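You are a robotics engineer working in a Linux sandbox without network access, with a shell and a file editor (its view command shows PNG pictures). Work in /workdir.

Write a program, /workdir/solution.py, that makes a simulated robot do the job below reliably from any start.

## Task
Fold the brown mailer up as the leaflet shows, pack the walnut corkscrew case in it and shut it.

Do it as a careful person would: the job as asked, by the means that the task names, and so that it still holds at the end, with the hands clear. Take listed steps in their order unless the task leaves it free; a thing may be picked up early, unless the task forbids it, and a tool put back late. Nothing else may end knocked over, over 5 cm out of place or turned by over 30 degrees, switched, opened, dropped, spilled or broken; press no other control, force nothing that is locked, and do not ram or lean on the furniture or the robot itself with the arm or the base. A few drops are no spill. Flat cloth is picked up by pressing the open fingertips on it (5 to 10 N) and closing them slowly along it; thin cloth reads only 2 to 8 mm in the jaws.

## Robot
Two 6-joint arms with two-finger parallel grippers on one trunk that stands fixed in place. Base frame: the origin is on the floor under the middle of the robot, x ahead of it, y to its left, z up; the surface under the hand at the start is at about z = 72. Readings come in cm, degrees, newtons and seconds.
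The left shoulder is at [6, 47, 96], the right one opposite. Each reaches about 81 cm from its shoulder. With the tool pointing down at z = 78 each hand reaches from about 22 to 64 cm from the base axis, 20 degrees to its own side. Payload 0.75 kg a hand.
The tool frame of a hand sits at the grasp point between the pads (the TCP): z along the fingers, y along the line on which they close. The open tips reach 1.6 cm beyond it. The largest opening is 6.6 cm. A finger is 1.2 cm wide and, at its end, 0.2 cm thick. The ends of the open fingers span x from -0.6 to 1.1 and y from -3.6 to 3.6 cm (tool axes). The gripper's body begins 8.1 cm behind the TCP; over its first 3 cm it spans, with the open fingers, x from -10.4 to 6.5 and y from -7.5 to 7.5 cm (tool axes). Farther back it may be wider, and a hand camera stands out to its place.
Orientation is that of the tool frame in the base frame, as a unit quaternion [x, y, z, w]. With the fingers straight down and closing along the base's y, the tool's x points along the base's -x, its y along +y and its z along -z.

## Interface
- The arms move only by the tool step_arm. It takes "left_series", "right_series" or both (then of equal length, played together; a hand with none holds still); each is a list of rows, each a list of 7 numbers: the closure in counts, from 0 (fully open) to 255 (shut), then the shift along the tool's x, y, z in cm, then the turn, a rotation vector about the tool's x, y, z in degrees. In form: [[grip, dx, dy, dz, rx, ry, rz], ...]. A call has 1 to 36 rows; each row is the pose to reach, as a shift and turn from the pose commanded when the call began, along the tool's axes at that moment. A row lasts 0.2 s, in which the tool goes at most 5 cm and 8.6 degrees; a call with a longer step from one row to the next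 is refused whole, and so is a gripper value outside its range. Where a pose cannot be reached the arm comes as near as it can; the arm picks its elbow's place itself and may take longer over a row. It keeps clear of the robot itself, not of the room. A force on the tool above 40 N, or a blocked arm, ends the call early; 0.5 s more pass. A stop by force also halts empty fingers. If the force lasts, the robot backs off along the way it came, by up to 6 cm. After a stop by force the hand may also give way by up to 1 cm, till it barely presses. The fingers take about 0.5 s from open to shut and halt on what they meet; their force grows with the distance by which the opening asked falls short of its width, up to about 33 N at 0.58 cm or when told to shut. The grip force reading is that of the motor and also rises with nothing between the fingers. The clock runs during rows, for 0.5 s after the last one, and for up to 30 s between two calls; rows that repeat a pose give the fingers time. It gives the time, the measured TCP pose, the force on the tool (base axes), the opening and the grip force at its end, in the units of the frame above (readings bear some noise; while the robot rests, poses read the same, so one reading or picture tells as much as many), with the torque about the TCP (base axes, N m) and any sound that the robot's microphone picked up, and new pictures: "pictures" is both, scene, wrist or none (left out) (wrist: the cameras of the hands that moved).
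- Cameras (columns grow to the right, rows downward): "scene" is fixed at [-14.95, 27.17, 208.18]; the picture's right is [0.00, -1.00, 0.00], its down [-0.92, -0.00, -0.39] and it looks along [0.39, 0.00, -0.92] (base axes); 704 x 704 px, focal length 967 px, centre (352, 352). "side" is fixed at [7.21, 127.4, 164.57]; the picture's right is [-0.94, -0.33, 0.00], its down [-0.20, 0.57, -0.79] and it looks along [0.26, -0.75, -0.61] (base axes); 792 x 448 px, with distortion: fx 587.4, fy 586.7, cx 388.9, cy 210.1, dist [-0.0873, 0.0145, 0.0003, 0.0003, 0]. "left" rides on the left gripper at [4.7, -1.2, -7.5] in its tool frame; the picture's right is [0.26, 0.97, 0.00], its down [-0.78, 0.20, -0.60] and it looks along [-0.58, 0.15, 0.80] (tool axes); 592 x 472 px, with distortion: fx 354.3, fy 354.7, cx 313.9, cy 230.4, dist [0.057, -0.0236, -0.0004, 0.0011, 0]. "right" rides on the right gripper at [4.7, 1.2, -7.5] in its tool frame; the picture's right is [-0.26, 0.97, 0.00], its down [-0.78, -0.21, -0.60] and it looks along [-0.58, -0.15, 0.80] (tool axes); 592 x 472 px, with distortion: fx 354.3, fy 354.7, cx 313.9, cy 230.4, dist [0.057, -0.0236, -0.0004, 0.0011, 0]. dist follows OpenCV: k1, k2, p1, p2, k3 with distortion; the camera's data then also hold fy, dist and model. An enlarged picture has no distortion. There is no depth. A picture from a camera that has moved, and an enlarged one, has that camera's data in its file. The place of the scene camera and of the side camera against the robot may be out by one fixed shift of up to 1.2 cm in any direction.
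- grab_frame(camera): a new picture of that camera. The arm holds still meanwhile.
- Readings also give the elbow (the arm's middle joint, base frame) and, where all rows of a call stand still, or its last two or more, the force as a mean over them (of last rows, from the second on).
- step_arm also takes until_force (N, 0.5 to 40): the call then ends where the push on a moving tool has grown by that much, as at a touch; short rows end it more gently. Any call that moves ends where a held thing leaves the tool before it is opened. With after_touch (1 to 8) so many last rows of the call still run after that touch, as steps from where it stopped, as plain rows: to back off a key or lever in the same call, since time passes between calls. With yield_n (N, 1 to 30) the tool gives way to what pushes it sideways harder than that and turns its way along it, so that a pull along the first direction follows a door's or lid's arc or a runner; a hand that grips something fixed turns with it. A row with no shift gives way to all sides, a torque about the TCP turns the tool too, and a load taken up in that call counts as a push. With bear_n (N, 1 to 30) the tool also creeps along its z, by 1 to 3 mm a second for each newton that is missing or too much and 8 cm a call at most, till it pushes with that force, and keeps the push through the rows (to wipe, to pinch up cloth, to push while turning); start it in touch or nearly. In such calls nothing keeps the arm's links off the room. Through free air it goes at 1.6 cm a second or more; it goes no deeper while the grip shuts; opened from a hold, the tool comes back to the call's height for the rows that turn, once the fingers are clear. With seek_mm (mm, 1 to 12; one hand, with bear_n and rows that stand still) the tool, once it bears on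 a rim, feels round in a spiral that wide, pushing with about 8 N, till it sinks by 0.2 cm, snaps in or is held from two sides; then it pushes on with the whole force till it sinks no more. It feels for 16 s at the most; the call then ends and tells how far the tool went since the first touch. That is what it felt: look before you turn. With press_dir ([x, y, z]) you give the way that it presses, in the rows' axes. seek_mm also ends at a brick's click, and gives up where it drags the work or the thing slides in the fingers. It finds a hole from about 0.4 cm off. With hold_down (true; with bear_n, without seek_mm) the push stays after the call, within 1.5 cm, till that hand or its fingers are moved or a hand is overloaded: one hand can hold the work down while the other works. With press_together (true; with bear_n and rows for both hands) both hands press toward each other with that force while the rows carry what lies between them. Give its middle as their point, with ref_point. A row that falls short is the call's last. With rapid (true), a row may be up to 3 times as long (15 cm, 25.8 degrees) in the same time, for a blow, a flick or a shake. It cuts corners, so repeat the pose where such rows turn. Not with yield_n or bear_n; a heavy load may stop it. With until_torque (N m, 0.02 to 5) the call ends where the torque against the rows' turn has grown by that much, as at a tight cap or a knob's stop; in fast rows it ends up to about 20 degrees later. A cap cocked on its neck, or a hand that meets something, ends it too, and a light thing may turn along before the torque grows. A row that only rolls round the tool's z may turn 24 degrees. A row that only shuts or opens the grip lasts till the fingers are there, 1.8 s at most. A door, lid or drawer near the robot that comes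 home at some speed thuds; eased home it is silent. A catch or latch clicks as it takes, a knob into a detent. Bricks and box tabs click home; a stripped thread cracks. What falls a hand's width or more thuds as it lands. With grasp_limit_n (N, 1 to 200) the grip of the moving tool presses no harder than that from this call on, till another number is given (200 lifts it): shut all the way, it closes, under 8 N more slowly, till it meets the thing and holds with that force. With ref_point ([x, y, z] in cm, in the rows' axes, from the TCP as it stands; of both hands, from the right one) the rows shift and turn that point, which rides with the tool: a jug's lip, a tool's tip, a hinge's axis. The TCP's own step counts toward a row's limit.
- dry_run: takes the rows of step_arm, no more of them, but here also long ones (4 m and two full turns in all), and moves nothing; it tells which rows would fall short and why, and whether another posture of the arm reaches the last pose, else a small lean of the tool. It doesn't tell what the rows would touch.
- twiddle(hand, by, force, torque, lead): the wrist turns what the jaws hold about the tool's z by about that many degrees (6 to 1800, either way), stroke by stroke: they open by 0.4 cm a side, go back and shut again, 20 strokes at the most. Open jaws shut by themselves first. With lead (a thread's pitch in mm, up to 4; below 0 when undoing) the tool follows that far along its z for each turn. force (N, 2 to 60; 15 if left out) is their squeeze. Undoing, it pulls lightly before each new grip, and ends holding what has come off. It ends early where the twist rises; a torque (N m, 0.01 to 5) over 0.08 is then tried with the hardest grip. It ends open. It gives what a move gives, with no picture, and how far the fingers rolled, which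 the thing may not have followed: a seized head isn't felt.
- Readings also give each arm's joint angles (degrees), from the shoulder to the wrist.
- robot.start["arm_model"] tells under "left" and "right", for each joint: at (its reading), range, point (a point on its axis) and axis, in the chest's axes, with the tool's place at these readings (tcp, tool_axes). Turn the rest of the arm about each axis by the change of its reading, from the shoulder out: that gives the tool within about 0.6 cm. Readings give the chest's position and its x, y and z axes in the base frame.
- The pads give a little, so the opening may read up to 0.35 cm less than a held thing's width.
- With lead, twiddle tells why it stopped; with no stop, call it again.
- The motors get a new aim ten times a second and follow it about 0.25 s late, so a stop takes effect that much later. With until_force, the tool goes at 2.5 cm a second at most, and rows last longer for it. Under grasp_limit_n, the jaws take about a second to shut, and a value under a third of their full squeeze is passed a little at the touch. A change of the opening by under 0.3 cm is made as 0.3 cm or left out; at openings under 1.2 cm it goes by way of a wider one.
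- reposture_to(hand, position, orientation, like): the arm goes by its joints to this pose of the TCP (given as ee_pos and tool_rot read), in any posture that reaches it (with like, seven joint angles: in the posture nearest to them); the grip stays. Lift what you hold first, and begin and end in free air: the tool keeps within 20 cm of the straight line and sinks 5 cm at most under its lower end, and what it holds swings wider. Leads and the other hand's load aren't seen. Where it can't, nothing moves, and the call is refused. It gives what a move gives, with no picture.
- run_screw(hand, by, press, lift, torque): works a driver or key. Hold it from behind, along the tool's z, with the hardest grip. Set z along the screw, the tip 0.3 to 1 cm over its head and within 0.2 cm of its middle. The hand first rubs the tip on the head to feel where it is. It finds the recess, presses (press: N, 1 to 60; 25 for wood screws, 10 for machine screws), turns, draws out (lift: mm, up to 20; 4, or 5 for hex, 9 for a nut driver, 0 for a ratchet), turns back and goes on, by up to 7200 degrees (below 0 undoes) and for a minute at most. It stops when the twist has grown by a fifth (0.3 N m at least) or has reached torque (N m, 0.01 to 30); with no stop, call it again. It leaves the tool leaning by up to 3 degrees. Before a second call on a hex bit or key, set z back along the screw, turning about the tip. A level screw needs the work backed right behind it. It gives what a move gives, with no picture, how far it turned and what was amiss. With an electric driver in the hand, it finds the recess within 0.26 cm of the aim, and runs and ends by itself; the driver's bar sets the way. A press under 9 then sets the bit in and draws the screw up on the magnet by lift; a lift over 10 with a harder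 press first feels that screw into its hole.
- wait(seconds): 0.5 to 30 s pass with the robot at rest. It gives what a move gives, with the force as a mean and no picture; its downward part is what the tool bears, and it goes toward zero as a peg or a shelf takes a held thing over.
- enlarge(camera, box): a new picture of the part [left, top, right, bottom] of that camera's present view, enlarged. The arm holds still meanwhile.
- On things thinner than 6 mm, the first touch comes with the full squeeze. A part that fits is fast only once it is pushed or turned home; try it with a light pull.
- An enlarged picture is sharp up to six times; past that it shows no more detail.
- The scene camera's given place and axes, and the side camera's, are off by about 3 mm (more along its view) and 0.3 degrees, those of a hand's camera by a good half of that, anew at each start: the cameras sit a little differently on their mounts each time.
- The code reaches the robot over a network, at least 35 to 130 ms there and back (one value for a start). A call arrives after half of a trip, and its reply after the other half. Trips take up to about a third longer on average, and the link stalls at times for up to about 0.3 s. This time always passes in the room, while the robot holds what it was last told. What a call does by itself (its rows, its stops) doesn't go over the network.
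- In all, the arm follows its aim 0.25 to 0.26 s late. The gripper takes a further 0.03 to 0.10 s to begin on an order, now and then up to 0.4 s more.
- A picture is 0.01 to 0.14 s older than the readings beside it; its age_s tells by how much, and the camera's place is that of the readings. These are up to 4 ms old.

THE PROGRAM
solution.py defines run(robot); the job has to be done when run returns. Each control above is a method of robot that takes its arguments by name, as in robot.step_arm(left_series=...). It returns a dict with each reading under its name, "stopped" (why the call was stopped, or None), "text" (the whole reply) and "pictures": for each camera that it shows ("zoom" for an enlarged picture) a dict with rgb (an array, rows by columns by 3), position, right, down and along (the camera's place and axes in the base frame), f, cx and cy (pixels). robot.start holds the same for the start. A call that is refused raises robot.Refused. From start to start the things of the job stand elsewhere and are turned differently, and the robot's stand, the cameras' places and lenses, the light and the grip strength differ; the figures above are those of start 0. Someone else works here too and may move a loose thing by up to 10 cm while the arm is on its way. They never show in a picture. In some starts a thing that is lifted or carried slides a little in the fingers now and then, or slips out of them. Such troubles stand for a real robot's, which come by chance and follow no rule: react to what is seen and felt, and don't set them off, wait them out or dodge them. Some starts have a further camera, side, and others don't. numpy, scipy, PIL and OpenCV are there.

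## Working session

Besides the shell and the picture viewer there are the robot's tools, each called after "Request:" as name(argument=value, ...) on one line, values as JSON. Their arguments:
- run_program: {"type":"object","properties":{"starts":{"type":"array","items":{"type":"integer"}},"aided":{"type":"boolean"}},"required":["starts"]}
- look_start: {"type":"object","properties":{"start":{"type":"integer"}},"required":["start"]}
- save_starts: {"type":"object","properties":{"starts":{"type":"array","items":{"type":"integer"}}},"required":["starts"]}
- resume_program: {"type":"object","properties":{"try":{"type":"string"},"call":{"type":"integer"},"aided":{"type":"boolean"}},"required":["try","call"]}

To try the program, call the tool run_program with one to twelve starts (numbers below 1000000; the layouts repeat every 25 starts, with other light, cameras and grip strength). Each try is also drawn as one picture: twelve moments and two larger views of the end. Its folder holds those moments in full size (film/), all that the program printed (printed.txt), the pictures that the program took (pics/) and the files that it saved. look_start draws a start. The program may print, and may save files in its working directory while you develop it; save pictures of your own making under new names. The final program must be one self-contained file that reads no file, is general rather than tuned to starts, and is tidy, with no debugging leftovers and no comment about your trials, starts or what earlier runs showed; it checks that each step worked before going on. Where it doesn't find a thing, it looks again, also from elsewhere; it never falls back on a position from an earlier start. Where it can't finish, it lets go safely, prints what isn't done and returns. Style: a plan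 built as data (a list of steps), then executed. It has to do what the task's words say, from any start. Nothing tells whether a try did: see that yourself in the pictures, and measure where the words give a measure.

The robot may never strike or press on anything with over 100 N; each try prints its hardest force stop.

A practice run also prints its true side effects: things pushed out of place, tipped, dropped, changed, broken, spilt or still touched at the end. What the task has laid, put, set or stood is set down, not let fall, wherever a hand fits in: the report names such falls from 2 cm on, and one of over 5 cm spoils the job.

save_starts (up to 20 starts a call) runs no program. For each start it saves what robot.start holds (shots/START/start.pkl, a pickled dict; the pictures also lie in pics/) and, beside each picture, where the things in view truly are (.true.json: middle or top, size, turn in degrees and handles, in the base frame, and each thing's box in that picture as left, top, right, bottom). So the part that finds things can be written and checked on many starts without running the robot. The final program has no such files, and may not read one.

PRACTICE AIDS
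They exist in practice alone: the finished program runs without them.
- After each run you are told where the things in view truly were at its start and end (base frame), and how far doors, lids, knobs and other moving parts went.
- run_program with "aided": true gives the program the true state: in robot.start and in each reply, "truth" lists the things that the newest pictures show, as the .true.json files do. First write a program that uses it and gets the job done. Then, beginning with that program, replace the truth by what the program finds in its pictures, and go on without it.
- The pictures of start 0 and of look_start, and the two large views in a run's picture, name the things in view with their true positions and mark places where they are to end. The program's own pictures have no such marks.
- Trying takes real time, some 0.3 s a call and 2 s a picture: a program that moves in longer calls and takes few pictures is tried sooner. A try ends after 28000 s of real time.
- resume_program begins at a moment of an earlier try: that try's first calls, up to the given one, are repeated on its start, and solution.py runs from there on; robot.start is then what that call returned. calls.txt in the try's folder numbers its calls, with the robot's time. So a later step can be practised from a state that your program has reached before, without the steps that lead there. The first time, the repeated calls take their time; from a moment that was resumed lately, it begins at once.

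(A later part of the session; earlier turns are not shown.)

```bash
cd /workdir && sed -n 1,400p src/f_job.py
```

```text
# ---------------------------------------------------------------- folding
# Poses are written for the right hand in the mailer's frame; the left hand takes their mirror images.

LEFT, RIGHT, BOTH = ("left",), ("right",), HANDS
DEEPEST = 152   # degrees to which a crease can be folded


def tips(point, R, y=0.0, x=0.25):
    """Tool pose that puts a spot of the fingers' ends at a point."""
    return pose(np.asarray(point, float) - R @ [x, y, 1.6], R)


def back_off(T, by):
    return T @ pose((0, 0, -by))


def raised(T, by):
    return pose((0, 0, by)) @ T


def turn_about(T, point, vec):
    R = rot(vec)
    return pose(np.asarray(point) - R @ point, R) @ T


def side_folds(outer, roll):
    """Angles of a side flap's three creases; the one nearer the base takes most of the roll."""
    top = np.interp(roll, [0, 24, 100, 130, 180], [0, 13, 88, 100, 90])
    return {"right outer": outer, "right top": top, "right inner": roll - top}


def other(hand):
    return HANDS[hand == "left"]


def mirrored(hand, T):
    return T if hand == "right" else MIRROR_X @ T @ MIRROR_Y


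def poke(arm, point):
    """Tool pose with the fingertips on a point, leaning away from the shoulder as far as the reach demands."""
    ray = (point - arm.shoulder)[:2]
    lean = degrees(np.arcsin(np.clip((np.linalg.norm(ray) - 55) / 21.6, 0.1, 0.8)))
    return tips(point, aim(degrees(atan2(ray[1], ray[0])), lean, 90 * arm.side))


BLANK_SPOTS = [(s * x, y, CARD) for s in (-1, 1)
               for x, y in ((11, 0), (5, 0), (0, 0), (3, -4), (4, 7.5), (0, 12.5), (5, 15), (0, 18))]
WALL_TOP = tips((8.8, 0, 5.1), aim(180, 40, 180), x=-0.3)
CASE_GRASPS = [tips((0, 0, 0.7 + 0.01 * lean), aim(0, lean)) for lean in range(6, 37, 5)]


class Job:
    """The robot's skills, and what it knows of the mailer and the case."""

    def __init__(self, robot):
        self.rig = Rig(robot)
        self.eyes = Eyes(self.rig)
        self.box = self.case = None     # poses of the mailer and of the case, while that is outside it
        self.grasp = None               # the tool's pose in the frame of the case that it holds
        self.packed = False             # whether the case has been seen in the mailer
        self.seen = dict.fromkeys(CREASES, 0.0)     # the creases' angles at the last look
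        self.angles = dict(self.seen)               # and as the step since should have left them
        self.edge = None                # y of the table's right edge
        self.holder = None              # the hand that holds the mailer, with its pose and push
        self.surveyed = {}              # where the blank lay when each arm was calibrated
        self.nudged = False             # whether the back wall has been set upright since it was last strained
        self.slack = 1.0                # share of the usual tolerance for the mailer's place
        self.felt = set()               # the hands that have felt the blank's height

    def world(self, hand, T):
        return self.box @ mirrored(hand, T)

    def here(self, hand):
        return mirrored(hand, inv(self.box) @ self.rig.arms[hand].true())

    def go(self, hands, way, speed=12.0, gaps=None, force=None, **options):
        """Move through poses; force: what the fingertips are to push with, one for all poses or one for each."""
        way = way if isinstance(way, list) else [way]
        forces = np.broadcast_to(0.0 if force is None else force, (len(way), 3))
        ways = {h: [self.rig.arms[h].loaded(self.world(h, T), self.box[:3, :3] @ (F * [SIDE[h], 1, 1]))
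                    for T, F in zip(way, forces)] for h in hands}
        return self.rig.move(ways, speed, gaps, **options)

    def obstacles(self, hand):
        """Points of what a hand has to keep clear of."""
        rest = self.rig.arms[other(hand)]
        things = [apply(self.box, card_points(self.angles)), apply(rest.true(), hand_points(rest.gap))]
        if self.case is not None and not len(self.rig.arms[hand].load):
            things.append(apply(self.case, CASE_POINTS))
        return np.vstack(things)

    def travel(self, hand, T, gap=None):
        """Go through free air to a pose in the base frame."""
        arm = self.rig.arms[hand]
        corners = find_route(arm, arm.reach(T), max(arm.opening, gap or 0), self.obstacles(hand))
        return self.rig.play({hand: self.rig.swing_path(hand, corners)}, gap, free=True)

    def swing(self, hands, T, gap=None):
        for hand in hands:
            self.travel(hand, self.world(hand, T), gap)

    def park(self):
        """Let go of the mailer and take the hands out of the camera's way."""
        for hand, arm in sorted(self.rig.arms.items(), key=lambda item: item[1].braced):
            if arm.braced:
                self.let_go()
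            if np.any(np.array(apart(arm.true(), parked(hand))) > (3, 15)):
                self.travel(hand, parked(hand))

    def lift_off(self, hands, by=6):
        here = {h: raised(self.rig.arms[h].true(), 0.8) for h in hands}
        self.rig.move({h: [T, back_off(T, by)] for h, T in here.items()}, 10, free=True)

    def dwell(self, seconds):
        self.rig.take(self.rig.robot.wait(seconds=seconds))

    def observe(self, creases):
        """Find the mailer and the case in the scene camera's pictures."""
        full = self.eyes.grab()
        if max(self.angles.values()) < 5 and not creases:
            self.box = self.eyes.find_blank(full, first=self.box is None)
        else:
            if self.angles["back"] > 20:
                creases += ("lid",) if self.locked("left") else ("back", "lid")
            self.box, self.angles = self.read_folds(full, [name for name in CREASES if name in creases])
        self.seen = dict(self.angles)
        if self.edge is None:
            self.edge = find_table_edge(full)
        if not self.packed:
            self.place_case(Evidence(full, self.box[:3, 3]).find_case())

    def read_folds(self, full, creases):
        """Pose and angles of the mailer; the tuck flap, and what is not as expected, are looked at from the side too."""
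        changed = max(abs(self.seen[name] - a) for name, a in self.angles.items()) > 15
        scene, box, angles = self.eyes.find_mailer(full, self.box, [self.angles, self.seen][:1 + changed], creases)
        doubts = self.doubts(angles, creases)
        if doubts:
            hand = "right" if doubts[0].startswith("right") else "left"
            self.travel(hand, vantage(hand, box), OPEN)
            box, angles = self.eyes.confirm(hand, scene, box, [self.angles, angles], creases)
            self.park()
        return box, angles

    def doubts(self, angles, creases):
        return [name for name in creases if name == "tuck" or abs(angles[name] - self.angles[name]) > 15]

    def place_case(self, case):
        """Take note of where the case has been seen, if it has."""
        if case is not None:
            self.packed = self.locked("left") and np.all(np.abs(apply(inv(self.box) @ case, CASE_POINTS)[:, :2]) < (8.5, 5.5))
            self.case = None if self.packed else case

    def look(self, *creases):
        """Bring what is known up to date; where the mailer is not made out, try again with the hands elsewhere."""
        for ahead in (16, 0):
            with suppress(Failed):
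                return self.observe(creases)
            self.rig.swing({hand: parked(hand, ahead) for hand in HANDS})
        self.observe(creases)

    def seek_case(self):
        """Look for the case with the right hand's camera, in the mailer and then over the table."""
        arm = self.rig.arms["right"]
        for spot in [self.box[:3, 3]] + [np.array([x, y, TABLE]) for x, y in ((54, -12), (54, 4), (42, -14))]:
            ray = unit((spot - arm.shoulder) * [1, 1, 0])
            T = pose(spot - 13 * ray + [0, 0, 27], aim(degrees(atan2(ray[1], ray[0])) / 2, 0))
            if not self.case_known() and arm.solve(T) is not None:
                self.travel("right", T, OPEN)
                self.place_case(self.eyes.from_hand("right", spot).find_case())

    def unmoved(self, far, turn):
        """Look again and tell whether the mailer still lies where it did."""
        before = self.box
        self.park()
        self.look()
        return np.all(np.array(apart(before, self.box)) < (far, turn))

    def survey(self, hand):
        """Calibrate an arm by what its camera sees of the flat blank."""
        self.surveyed.pop(hand, None)
        self.eyes.sights[hand] = []
        for T in survey_poses(self.rig.arms[hand], self.box):
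            self.rig.swing({hand: T})
            self.eyes.sight(hand, self.box)
        if self.unmoved(0.3, 1) and len(self.eyes.sights[hand]) >= 3:
            self.surveyed[hand] = self.box

    def feel(self, hand):
        """Correct the arm's height by touching the blank."""
        self.hold(hand, tips((2, 0, CARD), aim(180, 25, 180), x=-0.3), force=12)
        self.rig.arms[hand].shift[2] -= np.clip(apply(self.here(hand), (-0.3, 0, 1.6))[2] - CARD + 0.05, -0.5, 0.5)
        if self.unmoved(2, 10):
            self.felt.add(hand)

    def rub(self, ways, gap, press, check=None):
        """Set the fingertips on a thing and slide it over the table."""
        arms, pushed = {h: self.rig.arms[h] for h in ways}, {}
        for hand, way in ways.items():
            self.travel(hand, raised(way[0], 5), gap)
            steps = np.diff([apply(T, TIP) for T in way[:1] + way], axis=0)
            steps /= np.linalg.norm(steps, axis=1)[:, None] + 0.1
            outward = max(steps[-1] @ unit((way[0][:3, 3] - arms[hand].shoulder) * [1, 1, 0]), 0)
            pushes = press * (1 - 0.45 * outward) * (0.5 * steps - [0, 0, 1])      # going outward, the joints' friction adds to it
            pushed[hand] = [arms[hand].loaded(T, F) for T, F in zip(way, pushes)]
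        if check:
            check()
        self.rig.move({h: raised(way[0], 0.7) for h, way in ways.items()}, 9, free=True)
        self.rig.move({h: way[:1] + way for h, way in pushed.items()}, 5)
        self.rig.move({h: [raised(arm.true(), z) for z in (-0.3, 1, 6)] for h, arm in arms.items()}, 6)

    def drag(self, goal, press):
        """Slide the blank towards a pose under both hands, or under the left alone till the right can reach it."""
        def track(spot):
            return np.array([apply(B, spot) for B in poses])

        def reach(hand, spot):
            return np.linalg.norm((track(spot) - self.rig.arms[hand].shoulder)[:, :2], axis=1).max()

        def strain(spots):
            span = (track(spots["left"]) - track(spots["right"]))[:, 1].min() if len(spots) > 1 else 19
            return 4 * max(19 - span, 0) + sum(max(reach(h, p) - 50, 0) + 3 * max(30 - track(p)[:, 0].min(), 0)
                                               + 0.02 * np.linalg.norm(p) for h, p in spots.items())

        goal = pose(goal[:3, 3], self.box[:3, :3] @ rot_z(np.clip(yaw_of(inv(self.box) @ goal), -45, 45)))
        poses = [blend(self.box, goal, s) for s in np.linspace(0, 1.1, 9)]      # the fingers slip a little
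        spots = min(({"left": a, "right": b} for a in BLANK_SPOTS for b in BLANK_SPOTS), key=strain)
        if reach("right", spots["right"]) > 64:
            poses = [pose(B[:3, 3], self.box[:3, :3]) for B in poses]
            spots = min(({"left": a} for a in BLANK_SPOTS), key=strain)
        self.rub({h: [poke(self.rig.arms[h], point) for point in track(p)] for h, p in spots.items()}, 0, press)
        self.box = poses[-2]

    def hold(self, hand, T, gap=OPEN, force=14):
        """Hold the mailer down with the fingertips."""
        self.swing((hand,), back_off(T, 9), gap)
        self.go((hand,), back_off(T, 0.7), 9, free=True)
        self.go((hand,), [T, T], 3, force=[(0, 0, -3), (0, 0, -force)])
        self.holder = (hand, self.world(hand, T), force)
        self.rig.arms[hand].braced = True
        self.note("held", (hand,))

    def let_go(self):
        """End the hold on the mailer."""
        (hand, T, _), self.holder = self.holder, None
        self.rig.arms[hand].braced = False
        if self.rig.arms[hand].opening > 1:
            self.lift_off((hand,), 9)
        else:
            gap = 2.5 if T[2, 3] < TABLE + 10 else 4
            self.rig.move({hand: [T, T, T, raised(T, 6)]}, 9, [0, gap, gap, gap], free=True)

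    def stroke(self, hand, way, speed=6.0):
        """Work through stations of pose, opening and push, while the holding hand takes the reaction."""
        pushes = [self.box[:3, :3] @ (np.array(F) * [SIDE[hand], 1, 1]) for _, _, F in way]
        ways = {hand: [self.rig.arms[hand].loaded(self.world(hand, T), F) for (T, _, _), F in zip(way, pushes)]}
        gaps = {hand: [gap for _, gap, _ in way]}
        if self.holder:
            helper, T, force = self.holder
            ways[helper] = [self.rig.arms[helper].loaded(T, F * [-0.8, -0.8, 0] - [0, 0, force]) for F in pushes]
        self.rig.move(ways, speed, gaps)

    def catch(self, hand, station, then):
        """Set a fingertip on the table by a flap's edge, press it against the edge and go on from there, slowly."""
        T, gap, push = station
        push = np.array(push) * [1, 1, 0]
        outside = pose(-0.8 * unit(push)) @ T
        self.swing((hand,), raised(outside, 7), gap)
        self.go((hand,), raised(outside, 0.5), 9, free=True)
        way = [(P, gap, s * push - [0, 0, down]) for P, s, down in (
            (outside, 0, 5), (outside, 0.3, 3), (outside, 0.7, 3), (T, 0.7, 3), (T, 1, 3), (T, 1, 3))]
        self.stroke(hand, way + then, 2.5)

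    def check_hooked(self, hand, station):
        """A finger that has slipped off an edge is carried on by its push."""
        T, _, push = station
        if (apply(self.here(hand), TIP) - apply(T, TIP)) @ unit(np.array(push) * [1, 1, 0]) > 1.5:
            self.lift_off((hand,))
            raise Failed("the finger slipped off the edge")

    def raise_front(self, hand):
        """Lift the wall's edge on one corner of a fingertip, roll the other corner in under it and push the wall over."""
        def hooking(height, tilt, heading, down):
            R = rot_y(tilt) @ aim(heading, np.interp(heading, [81, 98], [5.5, 6.5]), 90)
            return tips((6, -9.95, height), R, -OPEN / 2, 0.85), OPEN, (0.9, 9, -down)

        def station(a, load=1.0):
            R = rot_y(17) @ aim(np.interp(a, [25, 60], [98, 90]), np.interp(a, [80, 130], [6.5, 12]), 90)
            gap = np.interp(a, [50, 100], [OPEN, 3])
            if a < 82:
                point = on_panel("front", {"front": a}, 6, -9.95) - (0, 0, np.interp(a, [35, 65], [0, 0.9]))
            else:
                point = on_panel("front", {"front": a}, 6, -8.85)
            push = np.interp(a, [25, 45, 62, 90, 130, 150], [9, 7, 6.3, 6, 4.5, 3]) * np.array([np.interp(a, [15, 45], [0.1, -0.35]), 1, 0])
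            down = np.interp(a, [15, 40, 80, 130, 150], [-4, 0, 0, 4.5, 6])
            return tips(point, R, -gap / 2, np.interp(a, [60, 82], [0.85, 0])), gap, load * (push - [0, 0, down])

        self.hold(other(hand), tips((1.2, 4.5, CARD), aim(180, 37, 180), x=-0.3), force=13)
        start = max(self.angles["front"], 12)
        if start < 20:
            self.catch(hand, hooking(0, 0, 81, 3), [hooking(0.02 * tilt, tilt, 81, 2 - tilt / 20) for tilt in range(0, 21, 5)])
            self.note("lifted", (hand,))
            self.stroke(hand, [hooking(0.4 + 0.05 * s, 20, 81 + 17 * s, 1 - 2.5 * s) for s in (0.25, 0.5, 0.75, 1)]
                        + [hooking(0.45 + 0.5 * s, 20 - 2 * s, 98, -1.5 - 2.5 * s) for s in (0.25, 0.5, 0.75, 1)] + [station(start + 3)], 2.5)
            self.note("rolled", (hand,))
            self.check_hooked(hand, station(start + 3))
        else:
            T = pose((0, -1.2, 0)) @ station(start)[0]
            self.swing((hand,), raised(T, 6), OPEN)
            self.go((hand,), T, 9, free=True)
        self.stroke(hand, [station(a) for a in np.linspace(min(start + 5, 60), 60, 9)] if start < 60 else [station(start)], 3)
        self.note("half", (hand,))
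        self.stroke(hand, [station(a) for a in np.linspace(max(start, 60), DEEPEST, 13)[1:]], 4)
        self.note("over", (hand,))
        self.dwell(10)
        self.note("dwelt", (hand,))
        self.stroke(hand, [station(a, s) for a, s in ((140, 0.3), (122, 0.2), (105, 0.1), (88, 0), (72, 0))], 8)
        self.angles.update({"front": 87, "left front ear": -15, "right front ear": -15})
        self.lift_off((hand,), 9)
        self.note("off", (hand,))

    def lift_lid(self, hand, to=76):
        """Lift a wing's rear edge on one corner of a fingertip, roll the other corner in under it and carry it up."""
        def station(a, tilt, turn, load=1.0):
            edge = on_panel("lid", {"back": a, "lid": min(0.8 * a, 11) * load}, 9.0, 18.86)
            R = rot(tilt * np.array([0.34, 0.94, 0])) @ aim(np.interp(a, [25, to], [-110, -97]) + turn, 5.5 + 0.2 * tilt, 90)
            push = np.interp(a, [10, 16, 30, to], [6.5, 5, 4, 2.3]) * np.array([-0.4, -0.92, 0])
            return tips(edge - (0, 0, np.interp(a, [35, to], [0, 1.5])), R, -OPEN / 2, -0.3), OPEN, load * push

        self.hold(other(hand), tips((2.5, 0.3, CARD), aim(105, 16, 180), x=-0.3))
        T, gap, push = station(0, 0, 14)
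        self.catch(hand, (T, gap, push), [(raised(T, z), gap, push - [0, 0, down]) for z, down in ((0, 1.5), (0, 0), (0.1, 0), (0.25, 0))])
        self.stroke(hand, [station(a, 0, 14) for a in (1.5, 2.5, 4, 6)], 2.5)
        self.note("lifted", (hand,))
        self.stroke(hand, [station(7, 14, 14), station(8, 30, 14), station(8, 30, -6)], 2.5)
        self.note("rolled", (hand,))
        self.stroke(hand, [station(a, 30, -6) for a in (10, 12, 15, 18, 22, 26, 30)], 3)
        self.note("past", (hand,))
        self.stroke(hand, [station(a, np.interp(a, [30, 60], [30, 12]), -4) for a in np.linspace(30, to, 8)[1:]], 6)
        self.note("up", (hand,))
        self.dwell(3)
        self.stroke(hand, [station(a, 12, 0, 0) for a in (to - 15, to - 30, to - 45, to - 54)], 10)
        self.angles["back"] = 38
        self.lift_off((hand,), 7)
        self.note("off", (hand,))

    def raise_back(self, hand):
        """Push the lid over from behind, sliding towards its crease so that the back wall takes the bend."""
        def station(a, load=1.0):
            R = rot((-np.interp(a, [38, 90, 130], [14, 20, 24]), 0, 0)) @ aim(180, np.interp(a, [38, 100], [45, 25]))
            folds = {"back": a, "lid": load * np.interp(a, [38, 65, 115, 140], [0, 10, 10, 5])}
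            x, y = np.interp(a, [45, 110], [-0.5, 0.5]), np.interp(a, [114, 140], [22, 10.8])
            point = on_panel("lid", folds, x, 24.15) - (0, 0, 2) if a < 80 else on_panel("lid", folds, x, y)
            push = np.interp(a, [38, 60, 130, 145], [0, 26, 26, 36]) / (y - 5.15)
            return tips(point, R, -0.2), 0, load * push * np.array([0, -sin(radians(a)), cos(radians(a))])

        self.hold(other(hand), tips((15.8, 0, CARD), aim(180, 25, 180), x=-0.3))
        T = pose((0, 1.3, 0)) @ station(self.angles["back"], 0)[0]
        self.swing((hand,), back_off(T, 8), 0)
        self.go((hand,), T, 10, free=True)
        self.stroke(hand, [station(a) for a in np.linspace(self.angles["back"], 110, 9)], 10)
        self.note("upright", (hand,))
        self.stroke(hand, [station(a) for a in np.linspace(116, DEEPEST, 8)], 7)
        self.note("over", (hand,))
        self.dwell(7)
        self.stroke(hand, [station(a, 0) for a in (140, 130, 120, 110, 95, 81)], 12)
        self.angles.update({"back": 88, "lid": 9, "left back ear": -13, "right back ear": -13})
        self.lift_off((hand,), 6)
        self.note("off", (hand,))

    def pinch(self, hand):
        self.rig.rest((hand,), 4, 0)
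        if not 0.08 < self.rig.arms[hand].gap < 0.9:
            raise Failed("the jaws did not close on the board")

    def grip(self, hand, T, above, gap, force):
        """Take a standing panel by its faces and hold the mailer down by it."""
        self.swing((hand,), above, gap)
        self.go((hand,), T, 9, free=True)
        self.pinch(hand)
        self.go((hand,), [T, T], 3, force=[(0, 0, -3), (0, 0, -force)])
        self.holder = (hand, self.world(hand, T), force)
        self.rig.arms[hand].braced = True
        self.note("gripped", (hand,))

    def grip_front(self, hand):
        T = tips((4.0, -5.15, 2.7), aim(180, 42))
        if self.angles[hand + " outer"] > 60:
            T = tips((4.3, -5.15, 2.7), aim(180, 29, 180))
        self.grip(hand, T, raised(T, 5), 3, 10)

    def fold_ear(self, hand, wall):
        name = f"right {wall} ear"

        def station(b, load=1.0):
            folds = {wall: np.interp(b, [0, 20, 100, 140], [self.angles[wall], 90, 90, 90 if wall == "front" else 81]), name: b}
            push = 2.0 * load * panel_poses(folds)[name][:3, 2] - (0, 0, np.interp(b, [60, 120], [0, 0.5]))
            if wall == "back":
                R = aim(np.interp(b, [0, 80, 155], [192, 168, 154]), 53, 90)
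                return tips(on_panel(name, folds, 12.0, 7.3), R, 0, np.interp(b, [0, 60, 120], [1.0, 0.6, -0.3])), 0, push
```

```bash
cd /workdir && sed -n 401,800p src/f_job.py
```

```text
            point = on_panel(name, folds, 12.0, -7.3)
            gap = float(np.clip(point[1] + 7.2, 1.5, 5.5))
            return tips(point, aim(180, 36), -gap / 2 - np.interp(b, [0, 40, 110], [0.6, 0.2, 0]), np.interp(b, [20, 60], [0.25, -0.2])), gap, push

        self.grip_front(other(hand))
        self.nudged = False
        start = min(self.angles[f"{hand} {wall} ear"], -15)
        T, gap, push = station(start)
        T = pose((0.05 * start - 1.25) * unit(push)) @ T
        self.swing((hand,), back_off(T, 7), gap)
        self.go((hand,), T, 9, free=True)
        self.stroke(hand, [station(b) for b in np.linspace(start + 3, 155, 15)], 5)
        self.note("over", (hand,))
        self.dwell(7)
        T, gap, _ = station(80)
        self.stroke(hand, [station(b, 0) for b in (140, 120, 100, 80)] + [(back_off(raised(T, 1), 7), gap, (0, 0, 0))], 9)
        self.angles[f"{hand} {wall} ear"] = 96
        self.note("off", (hand,))

    def lift_side(self, hand):
        """Tilt the mailer by its front wall, put the fingers under the side flap's edge and carry it up."""
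        def station(a, t, load=1.0):
            R = aim(np.interp(a, [40, 90], [180, 168]), 42)
            folds, slope = side_folds(a, t), a + t
            point = on_panel("right inner", folds, 18.97, -2.2) + 2.2 * (rot_y(14.6) @ R[:, 2]) * np.array([1, 0, 1])
            if slope > 63:
                point = on_panel("right inner", folds, 16.8, -2.2)
            push = load * 2.0 * np.array([-sin(radians(slope)), 0, cos(radians(slope))])
            return tips(point, R, 0, -0.3), 2.0, push

        self.grip_front(other(hand))
        helper, held, force = self.holder
        s, far = SIDE[hand], 9.0 if self.angles[other(hand) + " outer"] > 60 else 19.0
        tilt = degrees(3.6 / (19 + far))
        tilted = self.box @ turn_about(inv(self.box) @ held, (-s * far, 0, 0), (0, -s * tilt, 0))
        T, gap, _ = station(12, 8)
        self.swing((hand,), pose((4, 0, 6)) @ T, gap)
        self.rig.arms[helper].braced = False
        self.rig.move({helper: [held, tilted]}, 3)
        self.note("tilted", (helper,))
        self.go((hand,), [pose((3, 0, 0)) @ T, T], 8, free=True)
        self.note("under", (hand,))
        self.stroke(hand, [station(13, 10), station(15, 12)], 2)
        self.rig.arms[helper].braced = True
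        self.note("down", (hand,))
        self.stroke(hand, [station(a, np.interp(a, [15, 40], [12, 14])) for a in (22, 30, 40, 50, 60, 70, 80, 88)], 6)
        self.note("up", (hand,))
        self.stroke(hand, [station(90, t) for t in (30, 50, 70)], 6)
        self.note("over", (hand,))
        self.dwell(4)
        self.stroke(hand, [station(a, t, 0) for a, t in ((80, 55), (65, 45), (50, 35), (38, 28))], 9)
        self.angles.update({hand + " outer": 48, hand + " top": 35})
        self.lift_off((hand,), 4)
        self.note("off", (hand,))

    def roll_side(self, hand):
        """Push the inner wall over the ears and down with one finger while the other backs the outer wall, then clamp."""
        def station(a, t, load=1.0):
            folds, slope = side_folds(a, t), a + t
            point = on_panel("right inner", folds, np.interp(t, [110, 150], [17.4, 18.0]), -1.5)
            gap = max(np.interp(t, [90, 115], [9.7, 9.05]) - point[0], 2.0 if t < 100 else 0)
            push = load * np.interp(t, [40, 80, 110], [1.5, 3, 4]) * panel_poses(folds)["right inner"][:3, 2]
            R = rot((12, 0, 0)) @ aim(180, np.interp(slope, [110, 180], [12, 2]), -90)
            return tips(point, R, -gap / 2 - np.interp(slope, [150, 210], [0.2, 0])), gap, push * [t < 105, 0, 1]

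        def backing(a, lean, gap):
            """With the flap curled already, the outer finger stands the wall up while the inner one passes over it."""
            push = np.interp(a, [45, 90], [0, 4]) * panel_poses({"right outer": a})["right outer"][:3, 2]
            point = on_panel("right outer", {"right outer": a}, 12.9, -1.5)
            return tips(point, rot((12, 0, 0)) @ aim(180, lean, -90), gap / 2), gap, push

        def clamp(lean, gap):
            return tips((9.0, -1.5, 1.1), rot((12, 0, 0)) @ aim(180, lean, -90), gap / 2), 0, (0, 0, 0)

        self.grip_front(other(hand))
        clicks = self.rig.clicks
        if self.angles[hand + " top"] + self.angles[hand + " inner"] < 72:
            T, gap, _ = station(38, 28)
            T = pose((0.8, 0, 0)) @ T
            self.swing((hand,), raised(T, 5), gap)
            way = [station(*w) for w in ((50, 38), (62, 48), (74, 58), (84, 70), (89, 82), (90, 94), (90, 106))]
        else:
            T = backing(25, 22, OPEN)[0]
            self.swing((hand,), back_off(T, 8), OPEN)
            way = [backing(*w) for w in ((45, 22, OPEN), (68, 22, OPEN), (90, 24, OPEN), (90, 24, 4.6), (90, 12, 4))]
        self.go((hand,), T, 9, free=True)
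        self.stroke(hand, way, 6)
        self.note("t106", (hand,))
        self.stroke(hand, [station(90, t) for t in (118, 130, 140, 150, 158)], 4)
        self.note("t160", (hand,))
        self.stroke(hand, [clamp(-3, 2.0)] * 3, 3)
        self.note("clamp", (hand,))
        for out, back in ((8, -6), (12, -8), (14, -10), (14, -10)):
            for lean in (out, back):
                self.stroke(hand, [clamp(lean, self.rig.arms[hand].gap)], 3)
                self.note("rock", (hand,))
            if self.rig.clicks > clicks:
                break
        self.stroke(hand, [clamp(0, self.rig.arms[hand].gap)], 3)
        T = station(90, 180)[0]
        self.stroke(hand, [(T, 2.4, (0, 0, 0))] * 2 + [(raised(T, 7), 2.4, (0, 0, 0))], 9)
        folds = {"outer": 46, "top": 42, "inner": 68}
        if self.rig.clicks > clicks:
            folds = {"outer": 90, "top": 82, "inner": 97, "front ear": 90, "back ear": 90}
            self.angles["front"] = 90
        self.angles.update({f"{hand} {name}": a for name, a in folds.items()})
        self.nudged &= self.rig.clicks > clicks or self.locked(other(hand))
        self.note("off", (hand,))

    def nudge_back(self, hand):
        """Push the lid forward by its wing, so that the back wall rests as upright as it can."""
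        def station(a):
            return tips(on_panel("lid", {"back": a}, 9.5, 15.5), aim(186, 50, 90), 0, 1.0), 0, (0, 0, 0)

        self.grip_front(other(hand))
        self.swing((hand,), back_off(station(68)[0], 6), 0)
        self.go((hand,), station(68)[0], 9, free=True)
        self.stroke(hand, [station(a) for a in (80, 90, 100)], 6)
        self.note("nudged", (hand,))
        self.nudged, self.angles["back"] = True, 88
        self.stroke(hand, [station(90), station(78), (back_off(station(78)[0], 6), 0, (0, 0, 0))], 8)
        self.note("off", (hand,))

    def slide(self, goal):
        """Slide the mailer to another place by its front wall."""
        self.grip_front("right" if max(self.box[1, 3], goal[1, 3]) < 9 and self.angles["right wing"] < 30 else "left")
        hand, T, force = self.holder
        arm, moved = self.rig.arms[hand], goal @ inv(self.box) @ T
        arm.braced = False
        self.rig.move({hand: [T, moved]}, 6)
        held = self.rig.arms[hand].loaded(moved, np.array([0, 0, -force]))
        self.rig.move({hand: [held, held]}, 3)
        arm.braced, self.box, self.holder = True, goal, (hand, moved, force)

    def bring(self, goal):
        """Move the mailer to a place, by whatever hold it offers at this stage."""
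        press, self.slack = 11 * self.slack, 1.0
        if self.angles["front"] < 70:
            self.drag(goal, press)
        elif self.angles["left wing"] < 30:
            self.slide(goal)
        else:
            poses = [blend(self.box, goal, s) for s in np.linspace(0, 1, 6)]
            self.rub({h: [B @ mirrored(h, WALL_TOP) for B in poses] for h in HANDS}, OPEN, press)
            self.box = goal

    def stands_at(self, place):
        return np.all(np.r_[np.abs(place - self.box)[:2, 3], apart(self.box, place)[1]] / (1.2, 2.2, 5) < self.slack)

    def taken_ground(self, place):
        """Places on the table that the mailer and the right hand need for the work."""
        card = card_points(self.angles)[::3]
        swept = [apply(blend(self.box, place, s), card)[:, :2] for s in np.linspace(0, 1, 8)]
        return cKDTree(np.vstack(swept + [np.mgrid[20:x, -32:y].reshape(2, -1).T for x, y in ((47, 0), (52, -12))]))

    @staticmethod
    def room(ground, case):
        return ground.query(apply(case, CASE_POINTS[CASE_POINTS[:, 2] == 0])[:, :2])[0].min()

    def case_clear(self, place):
        return self.room(self.taken_ground(place), self.case) > 1.0

    def case_spots(self, place):
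        """Places on the table at which the case is out of the way, the best first."""
        ground, shoulder = self.taken_ground(place), self.rig.arms["right"].shoulder
        spots = [flat(x, y, yaw) for x in range(54, 64) for y in np.arange(max(self.edge + 3.8, -20), -4) for yaw in (0, 20)]
        return sorted(spots, key=lambda T: 0.1 * (np.linalg.norm(T[:3, 3] - shoulder) + T[1, 3]) - min(self.room(ground, T), 3))

    def in_reach(self, T):
        arm = self.rig.arms["right"]
        return arm.solve(pose(1.2 * unit(T[:3, 3] - arm.shoulder)) @ T) is not None

    def case_grasps(self, case):
        """The case's frame turned to point away from the arm, and the poses in it from which it can be taken."""
        if case[:3, 0] @ (case[:3, 3] - self.rig.arms["right"].shoulder) < 0:
            case = case @ pose(R=rot_z(180))
        grasps = [G for G in CASE_GRASPS if self.in_reach(case @ G)]
        card = cKDTree(apply(self.box, card_points(self.angles))) if grasps else None
        return case, [G for G in grasps if card.query(apply(case @ G, GRIPPER))[0].min() > 1]

    def pull_case(self):
        """Draw the case under the fingertips to the nearest place at which it can be taken."""
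        ground = cKDTree(apply(self.box, card_points(self.angles))[:, :2])
        shifts = sorted(((x, y, 0) for x in range(-14, 9) for y in range(-16, 5) if hypot(x, y) > 2), key=np.linalg.norm)
        spots = (pose(shift) @ self.case for shift in shifts if self.case[1, 3] + shift[1] > self.edge + 4.5)
        spot = next((T for T in spots if self.room(ground, T) > 1.5 and len(self.case_grasps(T)[1]) > 3), None)
        if spot is None:
            raise Failed("there is no place at which the case can be taken")
        along = unit(spot[:3, 3] - self.case[:3, 3])
        points = np.linspace(self.case[:3, 3] - along, spot[:3, 3], 8) + (0, 0, CASE[2])
        self.rub({"right": [poke(self.rig.arms["right"], p) for p in points]}, 0, 12, partial(self.check_case, 1.8))
        self.case = spot

    def check_case(self, within):
        if not self.eyes.from_hand("right", self.case[:3, 3]).shows_case(self.case, within):
            self.case = None
            raise Failed("the case is no longer where it was seen")

    def take_case(self, case, grasp):
        arm = self.rig.arms["right"]
        self.case, self.grasp = case, grasp
        self.travel("right", raised(case @ grasp, 6), OPEN)
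        self.check_case(0.8)
        self.rig.move({"right": case @ grasp}, 8, free=True)
        self.rig.rest(RIGHT, 3, 0)
        self.note("took", RIGHT)
        if abs(arm.gap - CASE[1] + 0.15) > 0.4:
            raise Failed("the jaws did not close on the case")
        arm.load = apply(inv(grasp), CASE_POINTS)
        self.rig.move({"right": raised(case @ grasp, 2.5)}, 8)

    def set_case(self, spot):
        arm, T = self.rig.arms["right"], spot @ self.grasp
        self.travel("right", raised(T, 2.5))
        self.rig.move({"right": [raised(T, 0.4), arm.loaded(T, np.array([0, 0, -3.0]))]}, 5)
        arm.load, self.case = Arm.load, spot
        self.rig.rest(RIGHT, 3, OPEN)
        self.note("set", RIGHT)
        self.rig.move({"right": raised(T, 6)}, 9, free=True)

    def move_case(self, place):
        spots, (case, grasps) = self.case_spots(place), self.case_grasps(self.case)
        for spot in spots[:12]:
            for grasp in grasps:
                if self.in_reach(spot @ grasp):
                    self.take_case(case, grasp)
                    return self.set_case(spot)
        self.pull_case()

    def pack(self):
        def held(y, z, tilt):
            return turn_about(pose((0, y, z), rot_z(180)), (0, y - 2.4, z), (tilt, 0, 0)) @ self.grasp

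        case, grasps = self.case_grasps(self.case)
        if not grasps:
            return self.pull_case()
        self.take_case(case, grasps[0])
        self.swing(RIGHT, pose((17, 0, 0)) @ held(-2.5, 8.5, 16))
        self.go(RIGHT, held(-2.5, 8, 16), 15, free=True)
        self.note("above", RIGHT)
        self.go(RIGHT, [held(-1.2, 5.3, 16), held(0.1, 2, 16), held(0.5, 0.5, 16)], 5)
        self.note("in", RIGHT)
        self.go(RIGHT, [held(0.5, CARD, 16), held(0.3, CARD, 10)], 3, force=(0, 0, -3))
        self.note("down", RIGHT)
        self.rig.arms["right"].load, self.case = Arm.load, None
        self.rig.rest(RIGHT, 3, 5.6)
        self.note("open", RIGHT)
        self.go(RIGHT, [held(0.3, 1, 10), held(-0.5, 3, 16), held(-3, 7, 16)], 8, free=True)
        self.note("off", RIGHT)

    def grip_tuck(self, hand):
        slope = self.angles["back"] + self.angles["lid"] + self.angles["tuck"] - 90
        T = tips(on_panel("tuck", self.angles, 4, 21.2, CARD / 2), rot((slope, 0, 0)) @ aim(180, 16, 180))
        self.grip(hand, T, back_off(T, 6), 5, 8)

    def fold_wing(self, hand):
        def station(w, load=1.0):
            folds, marks = {**self.angles, "right wing": w}, [0, 45, 90, 125, 155]
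            forward = np.interp(w, marks, [-12, -5, 8, 20, 32]) + folds["back"] + folds["lid"] - 90
            R = rot((forward, 0, 0)) @ aim(180, np.interp(w, marks, [28, 25, 20, 12, 6]), 90)
            x, y = np.interp(w, marks, [0.85, 0.8, 0.25, -0.3, -0.3]), np.interp(w, marks, [0, 0.2, 0.25, 0.2, 0.1])
            push = load * np.interp(w, [0, 15], [1, 4.4]) * panel_poses(folds)["right wing"][:3, 2]
            return tips(on_panel("right wing", folds, 10.9, 16.7), R, y, x), 0, push

        self.grip_tuck(other(hand))
        T = pose((0, 1.2, 0)) @ station(0)[0]
        self.swing((hand,), back_off(T, 7), 0)
        self.go((hand,), T, 9, free=True)
        self.stroke(hand, [station(w) for w in np.linspace(0, 155, 14)], 5)
        self.note("over", (hand,))
        self.dwell(2.5)
        T = station(75)[0]
        self.stroke(hand, [station(w, 0) for w in (140, 120, 100, 75)] + [(back_off(T, 7), 0, (0, 0, 0))], 9)
        self.angles[hand + " wing"] = 97
        self.note("off", (hand,))

    def fold_tuck(self):
        """Take the tuck flap by its end and roll the hand about its crease."""
        def station(t, forward=1.0):
            folds = {**self.angles, "lid": np.interp(forward * t, [0, 30], [self.angles["lid"], 10]), "tuck": t}
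            R = rot((folds["back"] + folds["lid"] + t - 90, 0, 0)) @ aim(180, 72, 180)
            return tips(on_panel("tuck", folds, 5.2, 21.9, CARD / 2), R)

        self.hold("left", WALL_TOP, force=12)
        T = station(self.angles["tuck"], 0)
        self.swing(RIGHT, back_off(T, 6), 5)
        self.go(RIGHT, T, 9, free=True)
        self.pinch("right")
        self.note("gripped", RIGHT)
        self.go(RIGHT, [station(t) for t in np.linspace(10, 106, 13)], 6, force=(0, 0, -1.5), spin=24)
        self.note("over", RIGHT)
        self.dwell(7)
        self.note("dwelt", RIGHT)
        self.go(RIGHT, [station(t, f) for t, f in ((95, 0.3), (85, 0.2), (75, 0.15), (66, 0.1), (58, 0))], 6, spin=24)
        self.note("back", RIGHT)
        self.go(RIGHT, [station(58, 0)] * 2 + [back_off(station(58, 0), 5)], 9, 3, free=True)
        self.angles.update(lid=7, tuck=50)
        self.note("off", RIGHT)

    def close_lid(self):
        """Fold the tuck under one fingertip, pinch the corner of lid and tuck, carry it in and press the lid home."""
        def corner(lid, tuck):
            """The fingertips' spots on the tuck and the lid, and the two creases."""
            folds = {**self.angles, "lid": lid, "tuck": tuck}
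            return [on_panel(name, folds, 0, y) for name, y in (("tuck", 22.4), ("lid", 17.4), ("lid", 19.9), ("lid", 9.95))]

        def hand(tilt):
            return rot((tilt, 0, 0)) @ aim(180, np.interp(tilt, [5, 30], [26, 12]))

        def pushing(share, tuck, gap, tilt, moment):
            lid = rest + share * give
            spot, _, *creases = corner(lid, tuck)
            moments = moment, min(19, 3 * share * give, 0.9 * give)
            force = np.linalg.solve([np.cross([1, 0, 0], spot - crease)[1:] for crease in creases], moments)
            return tips(spot, hand(lid + tilt), gap / 2, 0.75), gap, np.r_[0, force]

        def pinching(lid, tuck, along):
            front, rear, *_ = corner(lid, tuck)
            gap, tilt = np.linalg.norm(front - rear), lid + tuck / 2 - 90
            return tips(front, hand(tilt), gap / 2, 0.75), gap, rot((lid, 0, 0)) @ [0, -2.8, -along]

        def pressing(lid, gap, tilt, down):
            return tips(corner(lid, 90)[1], hand(tilt), -gap / 2, 0.75), gap, (0, 0, -down)

        self.hold("left", WALL_TOP, force=12)
        rest, tuck = self.angles["lid"], self.angles["tuck"]
        give = np.clip(50 - rest, 2, 21)    # degrees by which the lid yields to the push on the tuck
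        T, gap, _ = pushing(0, tuck, 4.6, -3, 0)
        T = pose((0, 0.5, 0.5)) @ T
        self.swing(RIGHT, raised(T, 3), gap)
        self.go(RIGHT, T, 9, free=True)
        self.note("at", RIGHT)
        self.stroke("right", [pushing(*w) for w in (
            (0.15, tuck + 6, 4.6, -7, 3), (0.25, max(72, tuck + 9), 4.6, -12, 10), (0.5, 84, 4.6, -21, 13),
            (0.7, 91, 4.5, -29, 15), (0.9, 98, 4.2, -35, 15), (1, 103, 3.8, -38, 15))], 3)
        self.note("pushed", RIGHT)
        self.stroke("right", [pinching(rest + give + 2, 108, 5), pinching(rest + give + 4, 114, 3)], 2)
        self.note("pinched", RIGHT)
        self.stroke("right", [pinching(a, 114, 2.5) for a in np.linspace(rest + give + 4, 80, 9)[1:]], 4)
        self.note("entered", RIGHT)
        self.stroke("right", [pressing(79, 3.6, 30, 4), pressing(81, 5, 12, 5), pressing(86, 5, 8, 8), pressing(91, 5, 8, 12)], 3)
        self.note("pressed", RIGHT)
        self.dwell(10)
        self.stroke("right", [pressing(91, 5, 8, 3), pressing(88, 5, 8, 0), pressing(82, 5, 8, 0)], 1.5)
        self.angles.update(lid=90, tuck=90)
        self.lift_off(RIGHT, 8)
        self.note("off", RIGHT)

    def press_lid(self):
        """Press the lid home at its front edge."""
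        def station(lid):
            return tips(on_panel("lid", {**self.angles, "lid": lid}, 0, 19.2), aim(180, 15))

        self.swing(RIGHT, raised(station(self.angles["lid"]), 4), 0)
        self.go(RIGHT, raised(station(self.angles["lid"]), 0.4), 8, free=True)
        self.go(RIGHT, [station(91)] * 2, 3, force=[(0, 0, -4), (0, 0, -14)])
        self.note("pressed", RIGHT)
        self.dwell(8)
        self.angles.update(lid=90, tuck=90)
        self.go(RIGHT, [station(91), station(87), raised(station(87), 5)], 4)
        self.note("off", RIGHT)

    def locked(self, hand):
        return self.angles[hand + " outer"] > 80 and self.angles[hand + " top"] + self.angles[hand + " inner"] > 150

    def case_known(self):
        return self.packed or self.case is not None

    def recover(self):
        """After a mishap: put down what is held, let go and draw both hands back."""
        right = self.rig.arms["right"]
        self.holder, self.slack = None, 0.6
        with suppress(Failed, self.rig.robot.Refused):
            if len(right.load) and right.gap > CASE[1] - 0.6:
                self.rig.move({"right": raised(right.true(), 4)}, 6)
                self.set_case(self.case)
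        right.load = Arm.load
        for _ in range(3):
            with suppress(Failed, self.rig.robot.Refused):
                for hand, arm in sorted(self.rig.arms.items(), key=lambda item: item[1].braced):
                    arm.braced = False
                    if arm.true()[2, 3] < TABLE + 25 and not self.rig.withdraw(hand, 1):
                        self.rig.withdraw(hand, 0)
                self.park()
                for hand in HANDS:
                    self.rig.settle(hand)
                return

    def note(self, tag, hands, y=0):
        pass
```

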